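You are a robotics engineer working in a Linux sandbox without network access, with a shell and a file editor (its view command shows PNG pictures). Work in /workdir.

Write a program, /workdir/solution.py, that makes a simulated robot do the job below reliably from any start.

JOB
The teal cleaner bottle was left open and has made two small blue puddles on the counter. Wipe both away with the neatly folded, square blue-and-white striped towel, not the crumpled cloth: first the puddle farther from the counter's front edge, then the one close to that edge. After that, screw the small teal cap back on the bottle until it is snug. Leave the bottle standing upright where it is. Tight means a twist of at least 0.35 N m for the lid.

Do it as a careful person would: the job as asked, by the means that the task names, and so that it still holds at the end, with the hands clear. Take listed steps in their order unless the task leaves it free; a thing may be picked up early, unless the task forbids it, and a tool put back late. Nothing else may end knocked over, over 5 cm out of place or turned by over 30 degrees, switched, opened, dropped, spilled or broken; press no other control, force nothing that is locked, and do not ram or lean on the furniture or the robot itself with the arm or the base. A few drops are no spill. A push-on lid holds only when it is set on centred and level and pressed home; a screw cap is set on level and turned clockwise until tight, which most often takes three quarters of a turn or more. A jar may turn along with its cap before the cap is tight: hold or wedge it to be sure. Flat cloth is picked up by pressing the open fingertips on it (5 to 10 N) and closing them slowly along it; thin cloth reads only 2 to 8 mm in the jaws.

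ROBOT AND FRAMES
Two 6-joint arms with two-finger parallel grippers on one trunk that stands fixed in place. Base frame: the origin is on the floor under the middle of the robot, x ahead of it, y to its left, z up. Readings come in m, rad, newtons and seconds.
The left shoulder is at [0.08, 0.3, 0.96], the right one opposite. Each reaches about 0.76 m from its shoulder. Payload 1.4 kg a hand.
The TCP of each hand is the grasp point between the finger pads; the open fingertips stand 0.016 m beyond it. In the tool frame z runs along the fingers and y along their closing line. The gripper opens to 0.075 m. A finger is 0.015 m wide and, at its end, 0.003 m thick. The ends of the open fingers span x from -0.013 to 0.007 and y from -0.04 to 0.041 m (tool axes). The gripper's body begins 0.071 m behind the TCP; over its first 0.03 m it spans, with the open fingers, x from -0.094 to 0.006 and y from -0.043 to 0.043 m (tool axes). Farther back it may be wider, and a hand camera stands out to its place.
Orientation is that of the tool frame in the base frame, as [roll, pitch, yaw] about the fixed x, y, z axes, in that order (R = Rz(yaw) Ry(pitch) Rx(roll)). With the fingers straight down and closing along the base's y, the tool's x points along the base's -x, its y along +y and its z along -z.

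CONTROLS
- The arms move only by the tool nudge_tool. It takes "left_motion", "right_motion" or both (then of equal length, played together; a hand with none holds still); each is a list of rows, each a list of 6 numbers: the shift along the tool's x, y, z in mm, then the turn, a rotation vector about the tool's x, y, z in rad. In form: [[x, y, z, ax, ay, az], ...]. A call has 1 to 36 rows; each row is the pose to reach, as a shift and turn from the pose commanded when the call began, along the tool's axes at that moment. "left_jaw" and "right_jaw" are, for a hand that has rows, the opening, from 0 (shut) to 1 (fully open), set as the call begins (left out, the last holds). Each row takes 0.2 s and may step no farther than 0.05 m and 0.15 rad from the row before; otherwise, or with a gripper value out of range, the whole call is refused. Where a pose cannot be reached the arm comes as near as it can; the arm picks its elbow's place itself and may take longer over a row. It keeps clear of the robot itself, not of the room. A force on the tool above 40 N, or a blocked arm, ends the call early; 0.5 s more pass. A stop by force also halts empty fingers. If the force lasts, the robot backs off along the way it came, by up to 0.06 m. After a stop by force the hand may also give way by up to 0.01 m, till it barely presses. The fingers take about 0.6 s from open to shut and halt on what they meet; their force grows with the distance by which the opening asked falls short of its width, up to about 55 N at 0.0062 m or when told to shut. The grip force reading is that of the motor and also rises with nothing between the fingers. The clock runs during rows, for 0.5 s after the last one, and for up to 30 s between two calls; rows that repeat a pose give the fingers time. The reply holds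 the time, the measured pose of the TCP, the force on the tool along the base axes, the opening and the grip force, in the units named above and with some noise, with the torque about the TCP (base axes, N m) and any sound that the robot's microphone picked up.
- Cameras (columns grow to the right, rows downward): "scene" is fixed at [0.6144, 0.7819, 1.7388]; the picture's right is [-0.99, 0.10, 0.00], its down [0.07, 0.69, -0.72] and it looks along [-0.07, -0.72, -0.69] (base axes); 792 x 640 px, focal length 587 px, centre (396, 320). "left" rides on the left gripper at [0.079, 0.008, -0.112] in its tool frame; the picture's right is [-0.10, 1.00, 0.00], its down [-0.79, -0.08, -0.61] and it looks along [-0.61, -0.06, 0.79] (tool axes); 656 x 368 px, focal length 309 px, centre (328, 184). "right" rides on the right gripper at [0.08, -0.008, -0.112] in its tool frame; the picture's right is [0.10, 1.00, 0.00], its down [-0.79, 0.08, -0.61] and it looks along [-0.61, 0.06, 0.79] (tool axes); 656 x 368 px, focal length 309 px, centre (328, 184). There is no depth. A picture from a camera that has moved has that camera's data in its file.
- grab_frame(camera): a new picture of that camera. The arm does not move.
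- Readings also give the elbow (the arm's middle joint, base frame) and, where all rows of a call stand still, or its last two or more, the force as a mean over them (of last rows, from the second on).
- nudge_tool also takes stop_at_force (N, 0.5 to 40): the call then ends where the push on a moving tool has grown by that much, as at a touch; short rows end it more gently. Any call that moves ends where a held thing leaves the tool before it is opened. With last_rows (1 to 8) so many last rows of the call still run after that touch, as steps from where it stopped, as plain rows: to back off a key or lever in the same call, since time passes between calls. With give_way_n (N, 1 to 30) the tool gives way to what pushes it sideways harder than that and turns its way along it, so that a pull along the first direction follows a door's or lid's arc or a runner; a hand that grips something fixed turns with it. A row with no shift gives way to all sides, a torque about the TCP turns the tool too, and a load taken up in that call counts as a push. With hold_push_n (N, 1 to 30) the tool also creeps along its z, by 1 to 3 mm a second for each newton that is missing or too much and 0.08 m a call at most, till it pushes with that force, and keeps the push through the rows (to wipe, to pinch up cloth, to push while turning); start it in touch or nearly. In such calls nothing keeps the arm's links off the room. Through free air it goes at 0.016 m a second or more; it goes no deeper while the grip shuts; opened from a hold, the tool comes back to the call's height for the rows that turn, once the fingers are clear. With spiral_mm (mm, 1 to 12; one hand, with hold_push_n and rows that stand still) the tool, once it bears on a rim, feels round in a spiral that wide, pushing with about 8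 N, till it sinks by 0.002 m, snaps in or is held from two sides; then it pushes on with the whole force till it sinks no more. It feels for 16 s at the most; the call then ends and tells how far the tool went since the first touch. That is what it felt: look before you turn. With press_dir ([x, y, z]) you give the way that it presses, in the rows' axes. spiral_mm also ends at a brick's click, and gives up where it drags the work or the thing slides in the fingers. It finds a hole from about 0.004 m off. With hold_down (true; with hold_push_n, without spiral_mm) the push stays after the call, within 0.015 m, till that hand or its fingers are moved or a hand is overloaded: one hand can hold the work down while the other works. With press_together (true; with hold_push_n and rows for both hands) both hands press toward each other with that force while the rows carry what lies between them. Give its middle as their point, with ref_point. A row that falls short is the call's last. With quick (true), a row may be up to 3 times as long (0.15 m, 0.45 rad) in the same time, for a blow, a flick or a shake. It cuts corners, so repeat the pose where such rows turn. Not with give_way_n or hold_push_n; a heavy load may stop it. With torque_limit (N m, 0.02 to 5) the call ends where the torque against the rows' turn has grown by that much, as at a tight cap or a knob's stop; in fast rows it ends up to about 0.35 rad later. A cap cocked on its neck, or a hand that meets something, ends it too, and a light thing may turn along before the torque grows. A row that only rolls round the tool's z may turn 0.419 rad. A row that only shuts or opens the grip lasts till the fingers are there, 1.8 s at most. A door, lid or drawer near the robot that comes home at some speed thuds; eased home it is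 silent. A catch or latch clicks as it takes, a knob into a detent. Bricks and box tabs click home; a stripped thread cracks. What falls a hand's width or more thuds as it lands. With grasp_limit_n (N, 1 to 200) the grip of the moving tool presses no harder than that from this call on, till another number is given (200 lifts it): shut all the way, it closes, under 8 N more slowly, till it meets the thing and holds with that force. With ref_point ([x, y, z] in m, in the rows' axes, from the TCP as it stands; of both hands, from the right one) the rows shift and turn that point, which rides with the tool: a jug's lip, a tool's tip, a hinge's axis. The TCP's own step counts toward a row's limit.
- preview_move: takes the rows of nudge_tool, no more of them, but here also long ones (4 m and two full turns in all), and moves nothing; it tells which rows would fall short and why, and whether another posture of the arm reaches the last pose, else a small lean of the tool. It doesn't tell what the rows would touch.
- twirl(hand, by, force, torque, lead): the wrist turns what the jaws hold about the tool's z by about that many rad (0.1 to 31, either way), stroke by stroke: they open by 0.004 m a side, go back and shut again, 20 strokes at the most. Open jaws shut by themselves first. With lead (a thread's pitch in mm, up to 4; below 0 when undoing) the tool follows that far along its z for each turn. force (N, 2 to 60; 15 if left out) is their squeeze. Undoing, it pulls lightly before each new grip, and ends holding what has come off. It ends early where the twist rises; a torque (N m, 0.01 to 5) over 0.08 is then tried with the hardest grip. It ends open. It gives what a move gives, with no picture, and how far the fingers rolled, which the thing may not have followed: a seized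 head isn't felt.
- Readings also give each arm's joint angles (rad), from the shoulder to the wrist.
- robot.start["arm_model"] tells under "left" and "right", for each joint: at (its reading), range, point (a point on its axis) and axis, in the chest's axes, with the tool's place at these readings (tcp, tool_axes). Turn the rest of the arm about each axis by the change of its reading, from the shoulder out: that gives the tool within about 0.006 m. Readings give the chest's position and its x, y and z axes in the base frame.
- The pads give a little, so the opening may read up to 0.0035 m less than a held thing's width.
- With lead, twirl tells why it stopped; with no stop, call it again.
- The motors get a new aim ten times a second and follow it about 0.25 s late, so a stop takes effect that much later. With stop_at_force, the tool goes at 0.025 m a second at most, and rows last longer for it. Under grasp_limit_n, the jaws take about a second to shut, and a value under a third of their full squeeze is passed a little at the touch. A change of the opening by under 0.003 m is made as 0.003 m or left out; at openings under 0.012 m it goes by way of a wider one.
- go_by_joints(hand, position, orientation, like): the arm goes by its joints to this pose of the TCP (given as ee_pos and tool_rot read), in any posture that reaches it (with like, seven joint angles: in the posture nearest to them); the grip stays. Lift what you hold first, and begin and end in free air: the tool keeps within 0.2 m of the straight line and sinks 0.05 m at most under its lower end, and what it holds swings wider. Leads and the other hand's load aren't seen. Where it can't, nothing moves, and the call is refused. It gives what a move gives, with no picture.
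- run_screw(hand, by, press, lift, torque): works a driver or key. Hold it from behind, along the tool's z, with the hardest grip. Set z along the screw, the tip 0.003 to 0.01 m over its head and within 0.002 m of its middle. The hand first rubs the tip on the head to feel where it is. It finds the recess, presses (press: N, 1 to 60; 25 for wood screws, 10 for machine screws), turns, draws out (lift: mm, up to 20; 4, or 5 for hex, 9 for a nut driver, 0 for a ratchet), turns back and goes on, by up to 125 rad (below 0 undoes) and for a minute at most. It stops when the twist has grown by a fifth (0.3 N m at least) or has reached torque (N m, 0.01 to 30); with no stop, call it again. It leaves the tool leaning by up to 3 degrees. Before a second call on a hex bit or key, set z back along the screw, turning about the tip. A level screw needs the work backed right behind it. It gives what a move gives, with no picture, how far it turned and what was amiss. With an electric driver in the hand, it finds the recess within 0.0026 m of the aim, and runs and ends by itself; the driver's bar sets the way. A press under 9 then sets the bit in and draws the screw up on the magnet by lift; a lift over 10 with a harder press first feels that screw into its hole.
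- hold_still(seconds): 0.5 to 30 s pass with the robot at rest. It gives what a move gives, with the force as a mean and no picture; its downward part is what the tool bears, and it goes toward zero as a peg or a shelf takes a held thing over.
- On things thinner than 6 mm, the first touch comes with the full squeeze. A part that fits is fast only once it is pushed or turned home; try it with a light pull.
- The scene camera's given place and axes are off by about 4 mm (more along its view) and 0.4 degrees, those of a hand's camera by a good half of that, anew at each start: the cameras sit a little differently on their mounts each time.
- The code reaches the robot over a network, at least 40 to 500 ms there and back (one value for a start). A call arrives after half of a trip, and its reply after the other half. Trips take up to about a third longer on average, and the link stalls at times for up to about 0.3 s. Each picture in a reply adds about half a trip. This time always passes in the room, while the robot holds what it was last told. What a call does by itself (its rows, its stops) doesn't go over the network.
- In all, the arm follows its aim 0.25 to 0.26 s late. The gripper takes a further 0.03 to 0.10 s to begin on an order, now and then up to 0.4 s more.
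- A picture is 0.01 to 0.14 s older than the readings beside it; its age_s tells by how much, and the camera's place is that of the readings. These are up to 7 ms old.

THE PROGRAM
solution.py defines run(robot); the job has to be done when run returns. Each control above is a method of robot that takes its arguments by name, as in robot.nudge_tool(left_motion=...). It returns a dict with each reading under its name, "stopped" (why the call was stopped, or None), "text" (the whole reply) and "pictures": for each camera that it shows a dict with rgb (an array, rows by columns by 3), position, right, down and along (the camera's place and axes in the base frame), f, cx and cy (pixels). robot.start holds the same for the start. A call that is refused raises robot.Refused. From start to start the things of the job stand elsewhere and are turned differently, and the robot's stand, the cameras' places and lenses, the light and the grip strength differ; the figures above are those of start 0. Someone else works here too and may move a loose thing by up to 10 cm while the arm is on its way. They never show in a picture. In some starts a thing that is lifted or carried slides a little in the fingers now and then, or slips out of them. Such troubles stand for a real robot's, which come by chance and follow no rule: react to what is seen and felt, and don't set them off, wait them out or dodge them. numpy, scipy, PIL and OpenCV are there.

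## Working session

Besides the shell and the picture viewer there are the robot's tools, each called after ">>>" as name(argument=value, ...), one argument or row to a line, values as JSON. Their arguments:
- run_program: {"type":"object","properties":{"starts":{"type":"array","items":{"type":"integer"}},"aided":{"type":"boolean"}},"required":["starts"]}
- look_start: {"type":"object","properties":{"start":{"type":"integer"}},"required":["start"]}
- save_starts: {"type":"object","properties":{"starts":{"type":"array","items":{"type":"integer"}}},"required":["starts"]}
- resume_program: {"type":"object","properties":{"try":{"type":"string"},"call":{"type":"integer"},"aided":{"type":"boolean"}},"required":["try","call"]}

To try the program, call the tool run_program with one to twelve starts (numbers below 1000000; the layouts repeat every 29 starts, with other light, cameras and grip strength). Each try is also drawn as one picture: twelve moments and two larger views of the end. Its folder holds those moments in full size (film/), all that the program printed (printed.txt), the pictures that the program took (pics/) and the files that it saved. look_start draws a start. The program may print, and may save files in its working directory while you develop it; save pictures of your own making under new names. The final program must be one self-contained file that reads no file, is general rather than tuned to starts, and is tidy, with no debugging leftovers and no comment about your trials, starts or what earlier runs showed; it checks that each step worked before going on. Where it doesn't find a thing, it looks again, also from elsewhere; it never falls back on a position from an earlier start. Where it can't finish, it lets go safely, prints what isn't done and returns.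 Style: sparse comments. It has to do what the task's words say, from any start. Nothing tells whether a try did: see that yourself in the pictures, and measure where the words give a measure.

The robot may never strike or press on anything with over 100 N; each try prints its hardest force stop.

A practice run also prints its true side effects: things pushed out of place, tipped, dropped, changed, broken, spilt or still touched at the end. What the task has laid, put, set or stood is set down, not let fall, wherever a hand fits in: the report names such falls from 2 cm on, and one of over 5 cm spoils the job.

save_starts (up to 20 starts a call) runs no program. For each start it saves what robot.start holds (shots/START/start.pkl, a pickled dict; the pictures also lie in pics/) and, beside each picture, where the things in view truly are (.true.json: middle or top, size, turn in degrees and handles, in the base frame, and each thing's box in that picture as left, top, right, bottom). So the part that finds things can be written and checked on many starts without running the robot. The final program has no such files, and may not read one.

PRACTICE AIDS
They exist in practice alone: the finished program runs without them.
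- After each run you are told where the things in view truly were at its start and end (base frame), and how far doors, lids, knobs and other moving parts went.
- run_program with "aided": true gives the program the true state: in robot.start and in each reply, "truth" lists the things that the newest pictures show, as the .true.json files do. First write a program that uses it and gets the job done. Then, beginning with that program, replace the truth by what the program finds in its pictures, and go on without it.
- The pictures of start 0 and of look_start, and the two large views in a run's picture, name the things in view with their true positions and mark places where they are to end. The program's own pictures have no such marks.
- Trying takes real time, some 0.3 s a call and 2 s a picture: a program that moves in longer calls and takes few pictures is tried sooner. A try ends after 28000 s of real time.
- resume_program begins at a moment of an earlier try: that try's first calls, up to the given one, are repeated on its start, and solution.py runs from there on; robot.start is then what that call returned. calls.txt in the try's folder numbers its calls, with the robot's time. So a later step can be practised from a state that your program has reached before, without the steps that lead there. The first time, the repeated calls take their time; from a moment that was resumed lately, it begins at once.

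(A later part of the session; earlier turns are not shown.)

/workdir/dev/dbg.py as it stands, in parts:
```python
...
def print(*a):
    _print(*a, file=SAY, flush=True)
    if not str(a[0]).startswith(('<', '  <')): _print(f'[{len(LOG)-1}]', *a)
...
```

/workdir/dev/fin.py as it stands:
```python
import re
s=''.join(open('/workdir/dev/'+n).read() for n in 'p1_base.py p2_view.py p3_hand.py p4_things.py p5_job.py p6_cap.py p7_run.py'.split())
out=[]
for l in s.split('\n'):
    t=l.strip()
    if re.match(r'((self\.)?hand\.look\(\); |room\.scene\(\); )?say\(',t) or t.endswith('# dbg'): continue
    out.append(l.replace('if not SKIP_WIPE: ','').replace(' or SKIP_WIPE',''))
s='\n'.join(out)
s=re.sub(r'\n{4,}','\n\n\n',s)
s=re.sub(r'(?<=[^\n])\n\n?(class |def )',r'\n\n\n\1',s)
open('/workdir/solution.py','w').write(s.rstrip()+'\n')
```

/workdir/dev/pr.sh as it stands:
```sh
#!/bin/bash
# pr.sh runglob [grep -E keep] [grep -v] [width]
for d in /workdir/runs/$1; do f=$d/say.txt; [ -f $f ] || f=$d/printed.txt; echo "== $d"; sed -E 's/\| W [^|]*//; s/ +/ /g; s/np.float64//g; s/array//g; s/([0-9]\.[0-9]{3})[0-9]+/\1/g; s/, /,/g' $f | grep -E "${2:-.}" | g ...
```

>>> run_program(
  starts=[12,3095,0,5,15,22],
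  aided=true,
)

```text
start 12: the program ran to its end; ended at 401 s after 259 calls; force stops 0; side effects: folded tea towel was laid on the spill, not wiped over it; picture: runs/057_start12/film.png
truly, at the start (base frame, m): folded tea towel middle [0.68, 0.3, 0.922], turned -90.0 degrees; cleaner bottle middle [0.627, -0.282, 1.038], turned 148.0 degrees; lid middle [0.55, -0.08, 0.926], turned -90.0 degrees; utensil drawer middle [0.688, 0.228, 0.727], slid to 0.0 (shut 0.0, open 0.42); towel drawer middle [0.687, -0.44, 0.725], slid to 0.0 (shut 0.0, open 0.42); dish cloth middle [0.702, 0.532, 0.927], its own corners [[0.622, 0.569, 0.915], [0.635, 0.51, 0.916], [0.769, 0.43, 0.915], [0.778, 0.639, 0.915]], 53% lying open
truly, at the end (base frame, m): folded tea towel middle [0.68, 0.3, 0.922], turned -90.0 degrees; cleaner bottle middle [0.63, -0.281, 1.038], turned 141.0 degrees; lid middle [0.63, -0.281, 1.154], turned 31.0 degrees
truly, parts that move: utensil drawer slides from 0 (shut) to 420 (open) mm: 0 at the start, 0 to 0 on the way, 0 at the end; towel drawer slides from 0 (shut) to 420 (open) mm: 0 at the start, 0 to 0 on the way, 0 at the end
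[207] Trouble: the bottle is not back in its place.
[259] Not done: wiping the far puddle, wiping the near puddle.

start 3095: the program ran to its end; ended at 318 s after 234 calls; force stops 0; side effects: folded tea towel was laid on the spill, not wiped over it; picture: runs/057_start3095/film.png
truly, at the start (base frame, m): folded tea towel middle [0.68, 0.3, 0.922], turned -90.0 degrees; cleaner bottle middle [0.624, -0.337, 1.038], turned 128.0 degrees; lid middle [0.55, -0.08, 0.926], turned -90.0 degrees; utensil drawer middle [0.688, 0.228, 0.727], slid to 0.0 (shut 0.0, open 0.42); towel drawer middle [0.687, -0.44, 0.725], slid to 0.0 (shut 0.0, open 0.42); dish cloth middle [0.702, 0.532, 0.927], its own corners [[0.622, 0.569, 0.915], [0.635, 0.51, 0.916], [0.769, 0.43, 0.915], [0.778, 0.639, 0.915]], 53% lying open
truly, at the end (base frame, m): folded tea towel middle [0.68, 0.3, 0.922], turned -90.0 degrees; cleaner bottle middle [0.617, -0.331, 1.038], turned 136.0 degrees; lid middle [0.617, -0.331, 1.154], turned 37.0 degrees
truly, parts that move: utensil drawer slides from 0 (shut) to 420 (open) mm: 0 at the start, 0 to 0 on the way, 0 at the end; towel drawer slides from 0 (shut) to 420 (open) mm: 0 at the start, 0 to 0 on the way, 0 at the end
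[199] Trouble: the bottle is not back in its place.
[234] Not done: wiping the far puddle, wiping the near puddle.

start 0: the program ran to its end; ended at 268 s after 172 calls; force stops 0; side effects: folded tea towel was laid on the spill, not wiped over it; picture: runs/057_start0/film.png
truly, at the start (base frame, m): folded tea towel middle [0.68, 0.35, 0.922], turned -90.0 degrees; cleaner bottle middle [0.537, -0.099, 1.038], turned 0.0 degrees; lid middle [0.55, -0.03, 0.926], turned -90.0 degrees; utensil drawer middle [0.688, 0.278, 0.727], slid to 0.0 (shut 0.0, open 0.42); towel drawer middle [0.687, -0.39, 0.725], slid to 0.0 (shut 0.0, open 0.42); dish cloth middle [0.702, 0.582, 0.927], its own corners [[0.622, 0.619, 0.915], [0.635, 0.56, 0.916], [0.769, 0.48, 0.915], [0.778, 0.689, 0.915]], 53% lying open; mug middle [0.805, -0.33, 0.961], turned -120.0 degrees
truly, at the end (base frame, m): folded tea towel middle [0.68, 0.35, 0.922], turned -90.0 degrees; cleaner bottle middle [0.537, -0.1, 1.038], turned -1.0 degrees; lid middle [0.537, -0.1, 1.154], turned 84.0 degrees
truly, parts that move: utensil drawer slides from 0 (shut) to 420 (open) mm: 0 at the start, 0 to 0 on the way, 0 at the end; towel drawer slides from 0 (shut) to 420 (open) mm: 0 at the start, 0 to 0 on the way, 0 at the end
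[172] Not done: wiping the far puddle, wiping the near puddle.

start 5: the program ran to its end; ended at 262 s after 183 calls; force stops 0; side effects: folded tea towel was laid on the spill, not wiped over it; picture: runs/057_start5/film.png
truly, at the start (base frame, m): folded tea towel middle [0.68, 0.3, 0.922], turned -90.0 degrees; cleaner bottle middle [0.564, -0.193, 1.038], turned 2.0 degrees; lid middle [0.55, -0.08, 0.926], turned -90.0 degrees; utensil drawer middle [0.688, 0.228, 0.727], slid to 0.0 (shut 0.0, open 0.42); towel drawer middle [0.687, -0.44, 0.725], slid to 0.0 (shut 0.0, open 0.42); dish cloth middle [0.702, 0.532, 0.927], its own corners [[0.622, 0.569, 0.915], [0.635, 0.51, 0.916], [0.769, 0.43, 0.915], [0.778, 0.639, 0.915]], 53% lying open; mug middle [0.805, -0.38, 0.961], turned -120.0 degrees
truly, at the end (base frame, m): folded tea towel middle [0.68, 0.3, 0.922], turned -90.0 degrees; cleaner bottle middle [0.552, -0.198, 1.038], turned 1.0 degrees; lid middle [0.552, -0.198, 1.154], turned 67.0 degrees
truly, parts that move: utensil drawer slides from 0 (shut) to 420 (open) mm: 0 at the start, 0 to 0 on the way, 0 at the end; towel drawer slides from 0 (shut) to 420 (open) mm: 0 at the start, 0 to 0 on the way, 0 at the end
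[183] Not done: wiping the far puddle, wiping the near puddle.

start 15: the program ran to its end; ended at 215 s after 141 calls; force stops 0; side effects: folded tea towel was laid on the spill, not wiped over it; picture: runs/057_start15/film.png
truly, at the start (base frame, m): folded tea towel middle [0.68, 0.3, 0.922], turned -90.0 degrees; cleaner bottle middle [0.541, -0.172, 1.038], turned -138.0 degrees; lid middle [0.55, -0.08, 0.926], turned -90.0 degrees; utensil drawer middle [0.688, 0.228, 0.727], slid to 0.0 (shut 0.0, open 0.42); towel drawer middle [0.687, -0.44, 0.725], slid to 0.0 (shut 0.0, open 0.42); dish cloth middle [0.702, 0.532, 0.927], its own corners [[0.622, 0.569, 0.915], [0.635, 0.51, 0.916], [0.769, 0.43, 0.915], [0.778, 0.639, 0.915]], 53% lying open; mug middle [0.805, -0.38, 0.961], turned -120.0 degrees
truly, at the end (base frame, m): folded tea towel middle [0.68, 0.3, 0.922], turned -90.0 degrees; cleaner bottle middle [0.531, -0.165, 1.038], turned -140.0 degrees; lid middle [0.531, -0.165, 1.154], turned 62.0 degrees
truly, parts that move: utensil drawer slides from 0 (shut) to 420 (open) mm: 0 at the start, 0 to 0 on the way, 0 at the end; towel drawer slides from 0 (shut) to 420 (open) mm: 0 at the start, 0 to 0 on the way, 0 at the end
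[141] Not done: wiping the far puddle, wiping the near puddle.

start 22: the program ran to its end; ended at 223 s after 185 calls; force stops 0; side effects: folded tea towel was laid on the spill, not wiped over it; picture: runs/057_start22/film.png
truly, at the start (base frame, m): folded tea towel middle [0.68, 0.25, 0.922], turned -90.0 degrees; cleaner bottle middle [0.638, -0.28, 1.038], turned -82.0 degrees; lid middle [0.55, -0.13, 0.926], turned -90.0 degrees; utensil drawer middle [0.688, 0.178, 0.727], slid to 0.0 (shut 0.0, open 0.42); dish cloth middle [0.702, 0.482, 0.927], its own corners [[0.622, 0.519, 0.915], [0.635, 0.46, 0.916], [0.769, 0.38, 0.915], [0.778, 0.589, 0.915]], 53% lying open; towel drawer middle [0.687, -0.49, 0.725], slid to 0.0 (shut 0.0, open 0.42); mug middle [0.805, -0.43, 0.961], turned -120.0 degrees
truly, at the end (base frame, m): folded tea towel middle [0.68, 0.25, 0.922], turned -90.0 degrees; cleaner bottle middle [0.634, -0.279, 1.038], turned -81.0 degrees; lid middle [0.634, -0.279, 1.154], turned 24.0 degrees
truly, parts that move: utensil drawer slides from 0 (shut) to 420 (open) mm: 0 at the start, 0 to 0 on the way, 0 at the end; towel drawer slides from 0 (shut) to 420 (open) mm: 0 at the start, 0 to 0 on the way, 0 at the end
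[185] Not done: wiping the far puddle, wiping the near puddle.
```

```bash
cd /workdir/dev; cp final_052.py ../solution.py; ./pr.sh '057*' 'yaw|Trouble|INJECT|right sees' '' 130 | sed 's/ C \[.*//'
```

```text
== /workdir/runs/057_start0
<24> yaw 179 -1.0 -1.0 | B [0.537,-0.099,1.038] 0.0 0
<46> yaw 147 -1.0 -1.0 | B [0.539,-0.105,1.038] -30.0 0
<46> INJECT | B [0.539,-0.105,1.038] -30.0 0
<155> yaw 329 1.0 -1.0 FLIP | B [0.539,-0.11,1.038] -31.0 0
<163> yaw 179 -1.0 -1.0 | B [0.537,-0.1,1.038] -1.0 0
<168> yaw 178 -1.0 -1.0 | B [0.537,-0.1,1.038] -1.0 0
<171> right sees [ 0.538 -0.098 0.917 3.141 ] 0.578 | B [0.537,-0.1,1.038] -1.0 0
<171> yaw 180 0 -1.0 | B [0.537,-0.1,1.038] -1.0 0
== /workdir/runs/057_start12
<25> yaw 147 0 0 | B [0.627,-0.282,1.038] 148.0 0
<46> yaw 112 1.0 1.0 | B [0.621,-0.288,1.039] 114.0 1
<58> yaw 94 1.0 1.0 | B [0.617,-0.289,1.038] 97.0 1
<77> yaw 125 0 1.0 | B [0.561,-0.229,1.039] 126.0 2
<77> INJECT | B [0.561,-0.229,1.039] 126.0 2
<157> yaw 303 0 1.0 | B [0.558,-0.235,1.038] 125.0 0
<174> yaw 144 0 1.0 | B [0.555,-0.239,1.038] -29.0 0
<194> yaw 159 0 1.0 | B [0.628,-0.278,1.038] -26.0 0
<199> yaw 142 0 1.0 | B [0.631,-0.279,1.038] -38.0 1
<204> yaw 139 0 1.0 | B [0.631,-0.278,1.038] -38.0 0
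<207> right sees [ 0.625 -0.280 0.916 2.518] 0.619 | B [0.631,-0.278,1.038] -38.0 0
<207> yaw 144 -1.0 1.0 FLIP | B [0.631,-0.278,1.038] -38.0 0
Trouble: the bottle is not back in its place.
<208> yaw -41 0 1.0 | B [0.631,-0.278,1.038] -38.0 0
<238> yaw -203 0 1.0 | B [0.631,-0.277,1.038] 151.0 0
<247> yaw -222 0 1.0 | B [0.63,-0.28,1.038] 141.0 0
<255> yaw -220 0 1.0 | B [0.63,-0.281,1.038] 141.0 0
<258> right sees [ 0.624 -0.283 0.914 -3.784] 0.554 | B [0.63,-0.281,1.038] 141.0 0
<258> yaw -217 1.0 1.0 | B [0.63,-0.281,1.038] 141.0 0
== /workdir/runs/057_start15
<22> yaw 41 0 0 | B [0.541,-0.172,1.038] -138.0 0
<48> yaw 25 0 0 | B [0.537,-0.172,1.038] -155.0 1
<57> yaw 0 -1.0 -1.0 | B [0.534,-0.168,1.038] 179.0 1
<67> yaw -26 -1.0 -1.0 | B [0.533,-0.165,1.038] 154.0 0
<70> yaw -26 -1.0 -1.0 | B [0.533,-0.164,1.038] 152.0 1
<80> yaw -43 -1.0 -1.0 | B [0.531,-0.161,1.038] 137.0 0
<80> INJECT | B [0.531,-0.161,1.038] 137.0 0
<117> yaw 138 1.0 -1.0 FLIP | B [0.531,-0.161,1.038] 138.0 0
<132> yaw 40 -1.0 -1.0 | B [0.531,-0.164,1.038] -140.0 0
<137> yaw 38 0 -1.0 | B [0.531,-0.165,1.038] -140.0 0
<140> right sees [ 0.528 -0.160 0.912 0.668] 0.559 | B [0.531,-0.165,1.038] -140.0 0
<140> yaw 38 0 -1.0 | B [0.531,-0.165,1.038] -140.0 0
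== /workdir/runs/057_start22
<22> yaw 97 -1.0 -1.0 | B [0.638,-0.28,1.038] -82.0 0
<40> yaw 72 0 -1.0 | B [0.637,-0.281,1.038] -106.0 1
<53> yaw 55 0 -1.0 | B [0.635,-0.278,1.038] -125.0 0
<75> yaw 125 -1.0 -1.0 | B [0.565,-0.211,1.038] -54.0 0
<75> INJECT | B [0.565,-0.211,1.038] -54.0 0
<151> yaw 303 1.0 -1.0 FLIP | B [0.565,-0.211,1.038] -54.0 0
<176> yaw 100 -1.0 -1.0 | B [0.637,-0.279,1.039] -81.0 1
<181> yaw 99 -1.0 -1.0 | B [0.634,-0.279,1.038] -81.0 0
<184> right sees [ 0.640 -0.281 0.912 1.719] 0.634 | B [0.634,-0.279,1.038] -81.0 0
<184> yaw 99 -1.0 -1.0 | B [0.634,-0.279,1.038] -81.0 0
== /workdir/runs/057_start3095
<21> yaw 130 0 0 | B [0.624,-0.337,1.038] 128.0 0
<46> yaw 106 -0.0 -0.0 | B [0.618,-0.338,1.038] 105.0 1
<59> yaw 96 1.0 1.0 | B [0.614,-0.338,1.039] 93.0 1
<82> yaw 120 0 1.0 | B [0.544,-0.242,1.038] 121.0 1
<82> INJECT | B [0.544,-0.242,1.038] 121.0 1
<152> yaw 297 0 1.0 | B [0.541,-0.244,1.038] 118.0 0
<167> yaw 132 0 1.0 | B [0.542,-0.239,1.038] -47.0 0
<191> yaw 129 0 1.0 | B [0.619,-0.333,1.038] -49.0 1
<196> yaw 130 0 1.0 | B [0.617,-0.334,1.038] -49.0 0
<199> right sees [ 0.619 -0.334 0.910 2.327] 0.738 | B [0.617,-0.334,1.038] -49.0 0
<199> yaw 133 -1.0 1.0 FLIP | B [0.617,-0.334,1.038] -49.0 0
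Trouble: the bottle is not back in its place.
<200> yaw -50 0 1.0 | B [0.617,-0.334,1.038] -49.0 0
<225> yaw -224 0 1.0 | B [0.616,-0.332,1.038] 136.0 0
<230> yaw -226 0 1.0 | B [0.617,-0.331,1.038] 136.0 0
<233> right sees [ 0.619 -0.331 0.910 -3.864] 0.620 | B [0.617,-0.331,1.038] 136.0 0
<233> yaw -221 1.0 1.0 | B [0.617,-0.331,1.038] 136.0 0
== /workdir/runs/057_start5
<22> yaw 182 0 0 | B [0.564,-0.193,1.038] 2.0 0
<51> yaw 135 -1.0 -1.0 | B [0.557,-0.194,1.038] -45.0 0
<51> INJECT | B [0.557,-0.194,1.038] -45.0 0
<166> yaw 311 1.0 -1.0 FLIP | B [0.554,-0.198,1.038] -50.0 0
<174> yaw 177 0 -1.0 | B [0.553,-0.198,1.038] 1.0 0
<179> yaw 177 0 -1.0 | B [0.552,-0.198,1.038] 1.0 0
<182> right sees [ 0.544 -0.191 0.913 3.140] 0.517 | B [0.552,-0.198,1.038] 1.0 0
<182> yaw 180 0 -1.0 | B [0.552,-0.198,1.038] 1.0 0
```

```bash
cd /workdir/dev; python3 fin.py; python3 -m py_compile ../solution.py; grep -nE 'say\(|dbg|SKIP|truth|INJECT|open\(' ../solution.py; awk 'length>120{print FILENAME": "FNR}' ../solution.py; python3 -m pyflakes ../solution.py 2>&1 | head; diff final_052.py ../solution.py; cp ../solution.py final_058.py; python3 -c "print([(s,s%29) for s in [7146,7203,7260,7318,7377,7433,7491,7552,7609,7666,7724,7783]])"; python3 -c "
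import random;random.seed(5)
L=list(range(29));random.shuffle(L)
print([7105+29*(3*i+1)+l-(7105%29) for i,l in enumerate(L)],L)"
```

```text
python3.13: No module named pyflakes
575a576,599
> def outline_share(view, foot, yaw, capped):
>     """The share of the bottle's outline that the picture bears out at this very yaw."""
>     shape = bottle_shape(view, np.r_[foot, yaw], capped)
>     foot = search_outline(view, shape, foot, 0.02)[1]
>     return fit_outline(view, shape, foot, np.array([0.03, 0.03, 0.004]), prior=np.r_[foot[:2], COUNTER])[1]
> 
> 
> def label_side(view, pose):
>     """Which of the bottle's broad sides bears the white label: 1, -1, or 0 if the picture does not tell."""
>     R = rot(UP * pose[3])
>     facing = unit((view.pos - pose[:3]) * [1, 1, 0]) @ R[:, 1]
>     x, z = np.meshgrid(np.linspace(-0.02, 0.02, 9), np.r_[0.03:0.1:15j, 0.125:0.15:6j])
>     uv = view.project(pose[:3] + np.stack([x, np.full_like(x, 0.03 * np.sign(facing)), z], -1) @ R.T)
>     shown = view.inside(uv) & (view.sample(view.hidden, uv) == 0)
>     teal, label = shown & (view.sample(view.tint, uv) > 0.5), z < 0.11
>     if abs(facing) < 0.5 or teal[~label].mean() < 0.7:
>         return 0
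>     light = view.sample(view.img[..., 1], uv)
>     pale = shown & ~teal & (light > 1.1 * np.median(light[teal & ~label]))
>     white = pale[label].mean() > 0.75 and teal[label].mean() < 0.12
>     coloured = pale[label].mean() < 0.3 and teal[label].mean() > 0.5
>     return np.sign(facing) * (int(white) - int(coloured))
> 
> 
990a1015
>         self.label = 0
1255,1257c1280,1282
<     def side_view(self):
<         view = self.room.overlook(self.holder, self.room.bottle, apart=0.33)
<         self.room.rest(self.holder)
---
>     def side_view(self, hand):
>         view = self.room.overlook(hand, self.room.bottle, apart=0.33)
>         self.room.rest(hand)
1259a1285,1302
>     def bottle_sights(self, yaws):
>         """Fits of the bottle with their views: from afar and, unless that leaves no doubt, from the left hand."""
>         for source in (self.room.scene, lambda: self.side_view(self.holder)):
>             view = source()
>             pose, share = fit_bottle(view, self.room.bottle[:3], 0.035, yaws, self.on)
>             if share < 0.4 and not (self.on and self.has_cap(self.hand)):
>                 pose, share = find_bottle(view), 0.4
>             if pose is not None and share > 0.3:
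>                 yield pose, view
>                 if share > 0.54:
>                     return
> 
>     def missed_turn(self, view, pose):
>         """Half a turn if the label shows on the other side than at first, or else none."""
>         side = label_side(view, pose)
>         self.label = self.label or side
>         return -np.pi * (side * self.label < 0)
> 
1261c1304
<         """The bottle's foot and yaw; of the two yaws that look alike, the one nearer to what is expected."""
---
>         """The bottle's foot and yaw; of the two yaws that look alike, the label or else the expectation picks one."""
1263,1274c1306,1307
<         yaws = expected + np.arange(-spread, spread + 0.01, 0.3)
<         best = (None, 0.0)
<         for source in (self.room.scene, self.side_view):
<             view = source()
<             fit = fit_bottle(view, self.room.bottle[:3], 0.035, yaws, self.on)
<             if fit[1] < 0.4 and not (self.on and self.has_cap(self.hand)):
<                 fit = find_bottle(view), 0.4
<             if fit[0] is not None and fit[1] > best[1]:
<                 best = fit
<             if best[1] > 0.54:
<                 break
<         if best[1] < 0.3:
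---
>         sights = list(self.bottle_sights(expected + np.arange(-spread, spread + 0.01, 0.3)))
>         if not sights:
1276,1277c1309,1314
<         foot = self.centre() if self.on and self.has_cap(self.hand) else best[0]
<         return np.r_[foot[:2], COUNTER, expected + wrap(best[0][3] - expected, np.pi)]
---
>         # From one side alone, the outline can fit the mirrored yaw as well.
>         support = [sum(outline_share(view, own[:3], pose[3], self.on) for own, view in sights) for pose, _ in sights]
>         pose, view = sights[np.argmax(support)]
>         pose[3] = expected + wrap(pose[3] - expected, np.pi)
>         foot = self.centre() if self.on and self.has_cap(self.hand) else pose
>         return np.r_[foot[:2], COUNTER, pose[3] + self.missed_turn(view, pose)]
1435c1472
<             dragged = bottle_yaw - self.room.bottle[3]
---
>             dragged = max(bottle_yaw - self.room.bottle[3], 0.0)
1515a1553,1556
>         view = self.side_view(self.hand)
>         pose, share = fit_bottle(view, self.room.bottle[:3], 0.035, self.room.bottle[3:], capped=True)
>         if share > 0.4 and abs(pose[3] - self.room.bottle[3]) < rad(20):
>             self.room.bottle[3] += self.missed_turn(view, pose)
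[(7146, 12), (7203, 11), (7260, 10), (7318, 10), (7377, 11), (7433, 9), (7491, 9), (7552, 12), (7609, 11), (7666, 10), (7724, 10), (7783, 11)]
[7138, 7246, 7321, 7397, 7492, 7578, 7684, 7767, 7842, 7934, 8031, 8097, 8193, 8283, 8373, 8442, 8531, 8614, 8707, 8801, 8874, 8977, 9068, 9161, 9244, 9320, 9419, 9491, 9589] [4, 25, 13, 2, 10, 9, 28, 24, 12, 17, 27, 6, 15, 18, 21, 3, 5, 1, 7, 14, 0, 16, 20, 26, 22, 11, 23, 8, 19]
```

>>> run_program(
  starts=[7138,7246,7321,7397,7492,7578,7684,7767,7842,7934,8031,8097],
)

```text
start 7138: the program ran to its end; ended at 432 s after 226 calls; force stops 0; side effects: none; picture: runs/058_start7138/film.png
truly, at the start (base frame, m): folded tea towel middle [0.53, 0.25, 0.922], turned -90.0 degrees; cleaner bottle middle [0.617, -0.27, 1.038], turned 69.0 degrees; dish cloth middle [0.552, 0.482, 0.927], its own corners [[0.472, 0.519, 0.915], [0.485, 0.46, 0.916], [0.619, 0.38, 0.915], [0.628, 0.589, 0.915]], 53% lying open; lid middle [0.4, -0.13, 0.926], turned -90.0 degrees; utensil drawer middle [0.538, 0.178, 0.727], slid to 0.0 (shut 0.0, open 0.42); towel drawer middle [0.537, -0.49, 0.725], slid to 0.0 (shut 0.0, open 0.42); mug middle [0.655, -0.43, 0.961], turned -120.0 degrees
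truly, at the end (base frame, m): folded tea towel middle [0.541, 0.237, 0.922], turned -88.0 degrees; cleaner bottle middle [0.61, -0.269, 1.038], turned 67.0 degrees; dish cloth middle [0.552, 0.482, 0.927], its own corners [[0.472, 0.519, 0.915], [0.485, 0.46, 0.916], [0.619, 0.38, 0.915], [0.628, 0.589, 0.915]], 53% lying open; lid middle [0.61, -0.269, 1.154], turned 50.0 degrees; utensil drawer middle [0.538, 0.178, 0.727], slid to 0.0 (shut 0.0, open 0.42); mug middle [0.655, -0.43, 0.961], turned -120.0 degrees
truly, parts that move: utensil drawer slides from 0 (shut) to 420 (open) mm: 0 at the start, 0 to 0 on the way, 0 at the end; towel drawer slides from 0 (shut) to 420 (open) mm: 0 at the start, 0 to 0 on the way, 0 at the end
Both puddles are wiped and the cap is tight.

start 7246: the program ran to its end; ended at 349 s after 215 calls; force stops 0; side effects: none; picture: runs/058_start7246/film.png
truly, at the start (base frame, m): folded tea towel middle [0.68, 0.3, 0.922], turned -90.0 degrees; cleaner bottle middle [0.532, -0.243, 1.038], turned -114.0 degrees; lid middle [0.55, -0.08, 0.926], turned -90.0 degrees; utensil drawer middle [0.688, 0.228, 0.727], slid to 0.0 (shut 0.0, open 0.42); dish cloth middle [0.702, 0.532, 0.927], its own corners [[0.622, 0.569, 0.915], [0.635, 0.51, 0.916], [0.769, 0.43, 0.915], [0.778, 0.639, 0.915]], 53% lying open; towel drawer middle [0.687, -0.44, 0.725], slid to 0.0 (shut 0.0, open 0.42)
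truly, at the end (base frame, m): folded tea towel middle [0.694, 0.298, 0.922], turned -95.0 degrees; cleaner bottle middle [0.531, -0.247, 1.038], turned -112.0 degrees; lid middle [0.531, -0.247, 1.154], turned 46.0 degrees
truly, parts that move: utensil drawer slides from 0 (shut) to 420 (open) mm: 0 at the start, 0 to 0 on the way, 0 at the end; towel drawer slides from 0 (shut) to 420 (open) mm: 0 at the start, 0 to 0 on the way, 0 at the end
Both puddles are wiped and the cap is tight.

start 7321: the program ran to its end; ended at 374 s after 213 calls; force stops 0; side effects: none; picture: runs/058_start7321/film.png
truly, at the start (base frame, m): folded tea towel middle [0.73, 0.35, 0.922], turned -90.0 degrees; cleaner bottle middle [0.66, -0.236, 1.038], turned -20.0 degrees; lid middle [0.6, -0.03, 0.926], turned -90.0 degrees; utensil drawer middle [0.738, 0.278, 0.727], slid to 0.0 (shut 0.0, open 0.42); towel drawer middle [0.737, -0.39, 0.725], slid to 0.0 (shut 0.0, open 0.42)
truly, at the end (base frame, m): folded tea towel middle [0.727, 0.343, 0.922], turned -92.0 degrees; cleaner bottle middle [0.652, -0.23, 1.038], turned -20.0 degrees; lid middle [0.652, -0.23, 1.154], turned 32.0 degrees
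truly, parts that move: utensil drawer slides from 0 (shut) to 420 (open) mm: 0 at the start, 0 to 0 on the way, 0 at the end; towel drawer slides from 0 (shut) to 420 (open) mm: 0 at the start, 0 to 0 on the way, 0 at the end
Both puddles are wiped and the cap is tight.

start 7397: the program ran to its end; ended at 335 s after 215 calls; force stops 0; side effects: none; picture: runs/058_start7397/film.png
truly, at the start (base frame, m): folded tea towel middle [0.68, 0.3, 0.922], turned -90.0 degrees; cleaner bottle middle [0.543, -0.16, 1.038], turned -169.0 degrees; lid middle [0.55, -0.08, 0.926], turned -90.0 degrees; utensil drawer middle [0.688, 0.228, 0.727], slid to 0.0 (shut 0.0, open 0.42); towel drawer middle [0.687, -0.44, 0.725], slid to 0.0 (shut 0.0, open 0.42); dish cloth middle [0.702, 0.532, 0.927], its own corners [[0.622, 0.569, 0.915], [0.635, 0.51, 0.916], [0.769, 0.43, 0.915], [0.778, 0.639, 0.915]], 53% lying open; mug middle [0.805, -0.38, 0.961], turned -120.0 degrees
truly, at the end (base frame, m): folded tea towel middle [0.682, 0.299, 0.922], turned -88.0 degrees; cleaner bottle middle [0.54, -0.166, 1.038], turned -172.0 degrees; lid middle [0.54, -0.166, 1.154], turned 65.0 degrees
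truly, parts that move: utensil drawer slides from 0 (shut) to 420 (open) mm: 0 at the start, 0 to 0 on the way, 0 at the end; towel drawer slides from 0 (shut) to 420 (open) mm: 0 at the start, 0 to 0 on the way, 0 at the end
Both puddles are wiped and the cap is tight.

start 7492: the program ran to its end; ended at 345 s after 190 calls; force stops 0; side effects: none; picture: runs/058_start7492/film.png
truly, at the start (base frame, m): folded tea towel middle [0.68, 0.35, 0.922], turned -90.0 degrees; cleaner bottle middle [0.631, -0.084, 1.038], turned -66.0 degrees; lid middle [0.55, -0.03, 0.926], turned -90.0 degrees; utensil drawer middle [0.688, 0.278, 0.727], slid to 0.0 (shut 0.0, open 0.42); towel drawer middle [0.687, -0.39, 0.725], slid to 0.0 (shut 0.0, open 0.42); dish cloth middle [0.702, 0.582, 0.927], its own corners [[0.622, 0.619, 0.915], [0.635, 0.56, 0.916], [0.769, 0.48, 0.915], [0.778, 0.689, 0.915]], 53% lying open; mug middle [0.805, -0.33, 0.961], turned -120.0 degrees
truly, at the end (base frame, m): folded tea towel middle [0.688, 0.353, 0.922], turned -94.0 degrees; cleaner bottle middle [0.621, -0.09, 1.038], turned -70.0 degrees
truly, parts that move: utensil drawer slides from 0 (shut) to 420 (open) mm: 0 at the start, 0 to 0 on the way, 0 at the end; towel drawer slides from 0 (shut) to 420 (open) mm: 0 at the start, 0 to 0 on the way, 0 at the end
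Both puddles are wiped and the cap is tight.

start 7578: the program ran to its end; ended at 404 s after 234 calls; force stops 0; side effects: none; picture: runs/058_start7578/film.png
truly, at the start (base frame, m): folded tea towel middle [0.68, 0.35, 0.922], turned -90.0 degrees; cleaner bottle middle [0.673, -0.148, 1.038], turned 121.0 degrees; lid middle [0.55, -0.03, 0.926], turned -90.0 degrees; utensil drawer middle [0.688, 0.278, 0.727], slid to 0.0 (shut 0.0, open 0.42); towel drawer middle [0.687, -0.39, 0.725], slid to 0.0 (shut 0.0, open 0.42); dish cloth middle [0.702, 0.582, 0.927], its own corners [[0.622, 0.619, 0.915], [0.635, 0.56, 0.916], [0.769, 0.48, 0.915], [0.778, 0.689, 0.915]], 53% lying open; mug middle [0.805, -0.33, 0.961], turned -120.0 degrees
truly, at the end (base frame, m): folded tea towel middle [0.678, 0.347, 0.922], turned -90.0 degrees; cleaner bottle middle [0.673, -0.148, 1.038], turned 116.0 degrees
truly, parts that move: utensil drawer slides from 0 (shut) to 420 (open) mm: 0 at the start, 0 to 0 on the way, 0 at the end; towel drawer slides from 0 (shut) to 420 (open) mm: 0 at the start, 0 to 0 on the way, 0 at the end
Both puddles are wiped and the cap is tight.

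start 7684: the program ran to its end; ended at 417 s after 220 calls; force stops 0; side effects: none; picture: runs/058_start7684/film.png
truly, at the start (base frame, m): folded tea towel middle [0.68, 0.35, 0.922], turned -90.0 degrees; cleaner bottle middle [0.644, -0.054, 1.038], turned -94.0 degrees; lid middle [0.55, -0.03, 0.926], turned -90.0 degrees; utensil drawer middle [0.688, 0.278, 0.727], slid to 0.0 (shut 0.0, open 0.42); towel drawer middle [0.687, -0.39, 0.725], slid to 0.0 (shut 0.0, open 0.42); dish cloth middle [0.702, 0.582, 0.927], its own corners [[0.622, 0.619, 0.915], [0.635, 0.56, 0.916], [0.769, 0.48, 0.915], [0.778, 0.689, 0.915]], 53% lying open; mug middle [0.805, -0.33, 0.961], turned -120.0 degrees
truly, at the end (base frame, m): folded tea towel middle [0.677, 0.354, 0.922], turned -80.0 degrees; cleaner bottle middle [0.653, -0.05, 1.038], turned -95.0 degrees
truly, parts that move: utensil drawer slides from 0 (shut) to 420 (open) mm: 0 at the start, 0 to 0 on the way, 0 at the end; towel drawer slides from 0 (shut) to 420 (open) mm: 0 at the start, 0 to 0 on the way, 0 at the end
Both puddles are wiped and the cap is tight.

start 7767: the program ran to its end; ended at 634 s after 337 calls; force stops 0; side effects: none; picture: runs/058_start7767/film.png
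truly, at the start (base frame, m): folded tea towel middle [0.68, 0.3, 0.922], turned -90.0 degrees; cleaner bottle middle [0.615, -0.218, 1.038], turned -173.0 degrees; lid middle [0.55, -0.08, 0.926], turned -90.0 degrees; utensil drawer middle [0.688, 0.228, 0.727], slid to 0.0 (shut 0.0, open 0.42); towel drawer middle [0.687, -0.44, 0.725], slid to 0.0 (shut 0.0, open 0.42); dish cloth middle [0.702, 0.532, 0.927], its own corners [[0.622, 0.569, 0.915], [0.635, 0.51, 0.916], [0.769, 0.43, 0.915], [0.778, 0.639, 0.915]], 53% lying open
truly, at the end (base frame, m): folded tea towel middle [0.698, 0.3, 0.922], turned -92.0 degrees; cleaner bottle middle [0.614, -0.211, 1.038], turned -173.0 degrees; lid middle [0.614, -0.211, 1.153], turned 27.0 degrees
truly, parts that move: utensil drawer slides from 0 (shut) to 420 (open) mm: 0 at the start, 0 to 0 on the way, 0 at the end; towel drawer slides from 0 (shut) to 420 (open) mm: 0 at the start, 0 to 0 on the way, 0 at the end
Trouble: the hand was stopped while it turned the cap.
Trouble: the cap was not found.
Both puddles are wiped and the cap is tight.

start 7842: the program ran to its end; ended at 392 s after 237 calls; force stops 0; side effects: none; picture: runs/058_start7842/film.png
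truly, at the start (base frame, m): folded tea towel middle [0.68, 0.3, 0.922], turned -90.0 degrees; cleaner bottle middle [0.627, -0.282, 1.038], turned 148.0 degrees; lid middle [0.55, -0.08, 0.926], turned -90.0 degrees; utensil drawer middle [0.688, 0.228, 0.727], slid to 0.0 (shut 0.0, open 0.42); towel drawer middle [0.687, -0.44, 0.725], slid to 0.0 (shut 0.0, open 0.42); dish cloth middle [0.702, 0.532, 0.927], its own corners [[0.622, 0.569, 0.915], [0.635, 0.51, 0.916], [0.769, 0.43, 0.915], [0.778, 0.639, 0.915]], 53% lying open; mug middle [0.805, -0.38, 0.961], turned -120.0 degrees
truly, at the end (base frame, m): folded tea towel middle [0.683, 0.312, 0.922], turned -89.0 degrees; cleaner bottle middle [0.622, -0.279, 1.038], turned 146.0 degrees; lid middle [0.622, -0.279, 1.154], turned 32.0 degrees
truly, parts that move: utensil drawer slides from 0 (shut) to 420 (open) mm: 0 at the start, 0 to 0 on the way, 0 at the end; towel drawer slides from 0 (shut) to 420 (open) mm: 0 at the start, 0 to 0 on the way, 0 at the end
Both puddles are wiped and the cap is tight.

start 7934: the program ran to its end; ended at 402 s after 240 calls; force stops 0; side effects: none; picture: runs/058_start7934/film.png
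truly, at the start (base frame, m): folded tea towel middle [0.68, 0.25, 0.922], turned -90.0 degrees; cleaner bottle middle [0.679, -0.218, 1.038], turned -143.0 degrees; lid middle [0.55, -0.13, 0.926], turned -90.0 degrees; utensil drawer middle [0.688, 0.178, 0.727], slid to 0.0 (shut 0.0, open 0.42); dish cloth middle [0.702, 0.482, 0.927], its own corners [[0.622, 0.519, 0.915], [0.635, 0.46, 0.916], [0.769, 0.38, 0.915], [0.778, 0.589, 0.915]], 53% lying open; towel drawer middle [0.687, -0.49, 0.725], slid to 0.0 (shut 0.0, open 0.42); mug middle [0.805, -0.43, 0.961], turned -120.0 degrees
truly, at the end (base frame, m): folded tea towel middle [0.686, 0.247, 0.922], turned -92.0 degrees; cleaner bottle middle [0.679, -0.222, 1.038], turned -148.0 degrees
truly, parts that move: utensil drawer slides from 0 (shut) to 420 (open) mm: 0 at the start, 0 to 0 on the way, 0 at the end; towel drawer slides from 0 (shut) to 420 (open) mm: 0 at the start, 0 to 0 on the way, 0 at the end
Both puddles are wiped and the cap is tight.

start 8031: the program ran to its end; ended at 374 s after 223 calls; force stops 0; side effects: none; picture: runs/058_start8031/film.png
truly, at the start (base frame, m): folded tea towel middle [0.68, 0.3, 0.922], turned -90.0 degrees; cleaner bottle middle [0.648, -0.251, 1.038], turned 69.0 degrees; lid middle [0.55, -0.08, 0.926], turned -90.0 degrees; utensil drawer middle [0.688, 0.228, 0.727], slid to 0.0 (shut 0.0, open 0.42); towel drawer middle [0.687, -0.44, 0.725], slid to 0.0 (shut 0.0, open 0.42); dish cloth middle [0.702, 0.532, 0.927], its own corners [[0.622, 0.569, 0.915], [0.635, 0.51, 0.916], [0.769, 0.43, 0.915], [0.778, 0.639, 0.915]], 53% lying open; mug middle [0.805, -0.38, 0.961], turned -120.0 degrees
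truly, at the end (base frame, m): folded tea towel middle [0.687, 0.298, 0.922], turned -96.0 degrees; cleaner bottle middle [0.644, -0.25, 1.038], turned 73.0 degrees; lid middle [0.644, -0.25, 1.154], turned 39.0 degrees
truly, parts that move: utensil drawer slides from 0 (shut) to 420 (open) mm: 0 at the start, 0 to 0 on the way, 0 at the end; towel drawer slides from 0 (shut) to 420 (open) mm: 0 at the start, 0 to 0 on the way, 0 at the end
Both puddles are wiped and the cap is tight.

start 8097: the program ran to its end; ended at 392 s after 245 calls; force stops 0; side effects: none; picture: runs/058_start8097/film.png
truly, at the start (base frame, m): folded tea towel middle [0.68, 0.3, 0.922], turned -90.0 degrees; cleaner bottle middle [0.694, -0.213, 1.038], turned 54.0 degrees; lid middle [0.55, -0.08, 0.926], turned -90.0 degrees; utensil drawer middle [0.688, 0.228, 0.727], slid to 0.0 (shut 0.0, open 0.42); towel drawer middle [0.687, -0.44, 0.725], slid to 0.0 (shut 0.0, open 0.42); dish cloth middle [0.702, 0.532, 0.927], its own corners [[0.622, 0.569, 0.915], [0.635, 0.51, 0.916], [0.769, 0.43, 0.915], [0.778, 0.639, 0.915]], 53% lying open
truly, at the end (base frame, m): folded tea towel middle [0.7, 0.295, 0.922], turned -84.0 degrees; cleaner bottle middle [0.686, -0.215, 1.038], turned 52.0 degrees
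truly, parts that move: utensil drawer slides from 0 (shut) to 420 (open) mm: 0 at the start, 0 to 0 on the way, 0 at the end; towel drawer slides from 0 (shut) to 420 (open) mm: 0 at the start, 0 to 0 on the way, 0 at the end
Both puddles are wiped and the cap is tight.
```

```bash
cd /workdir/dev; python3 chk.py 058 0 12; cp v.png v1.png; python3 chk2.py 058 0 12; cp v.png v2.png
```

```text
(no output)
```

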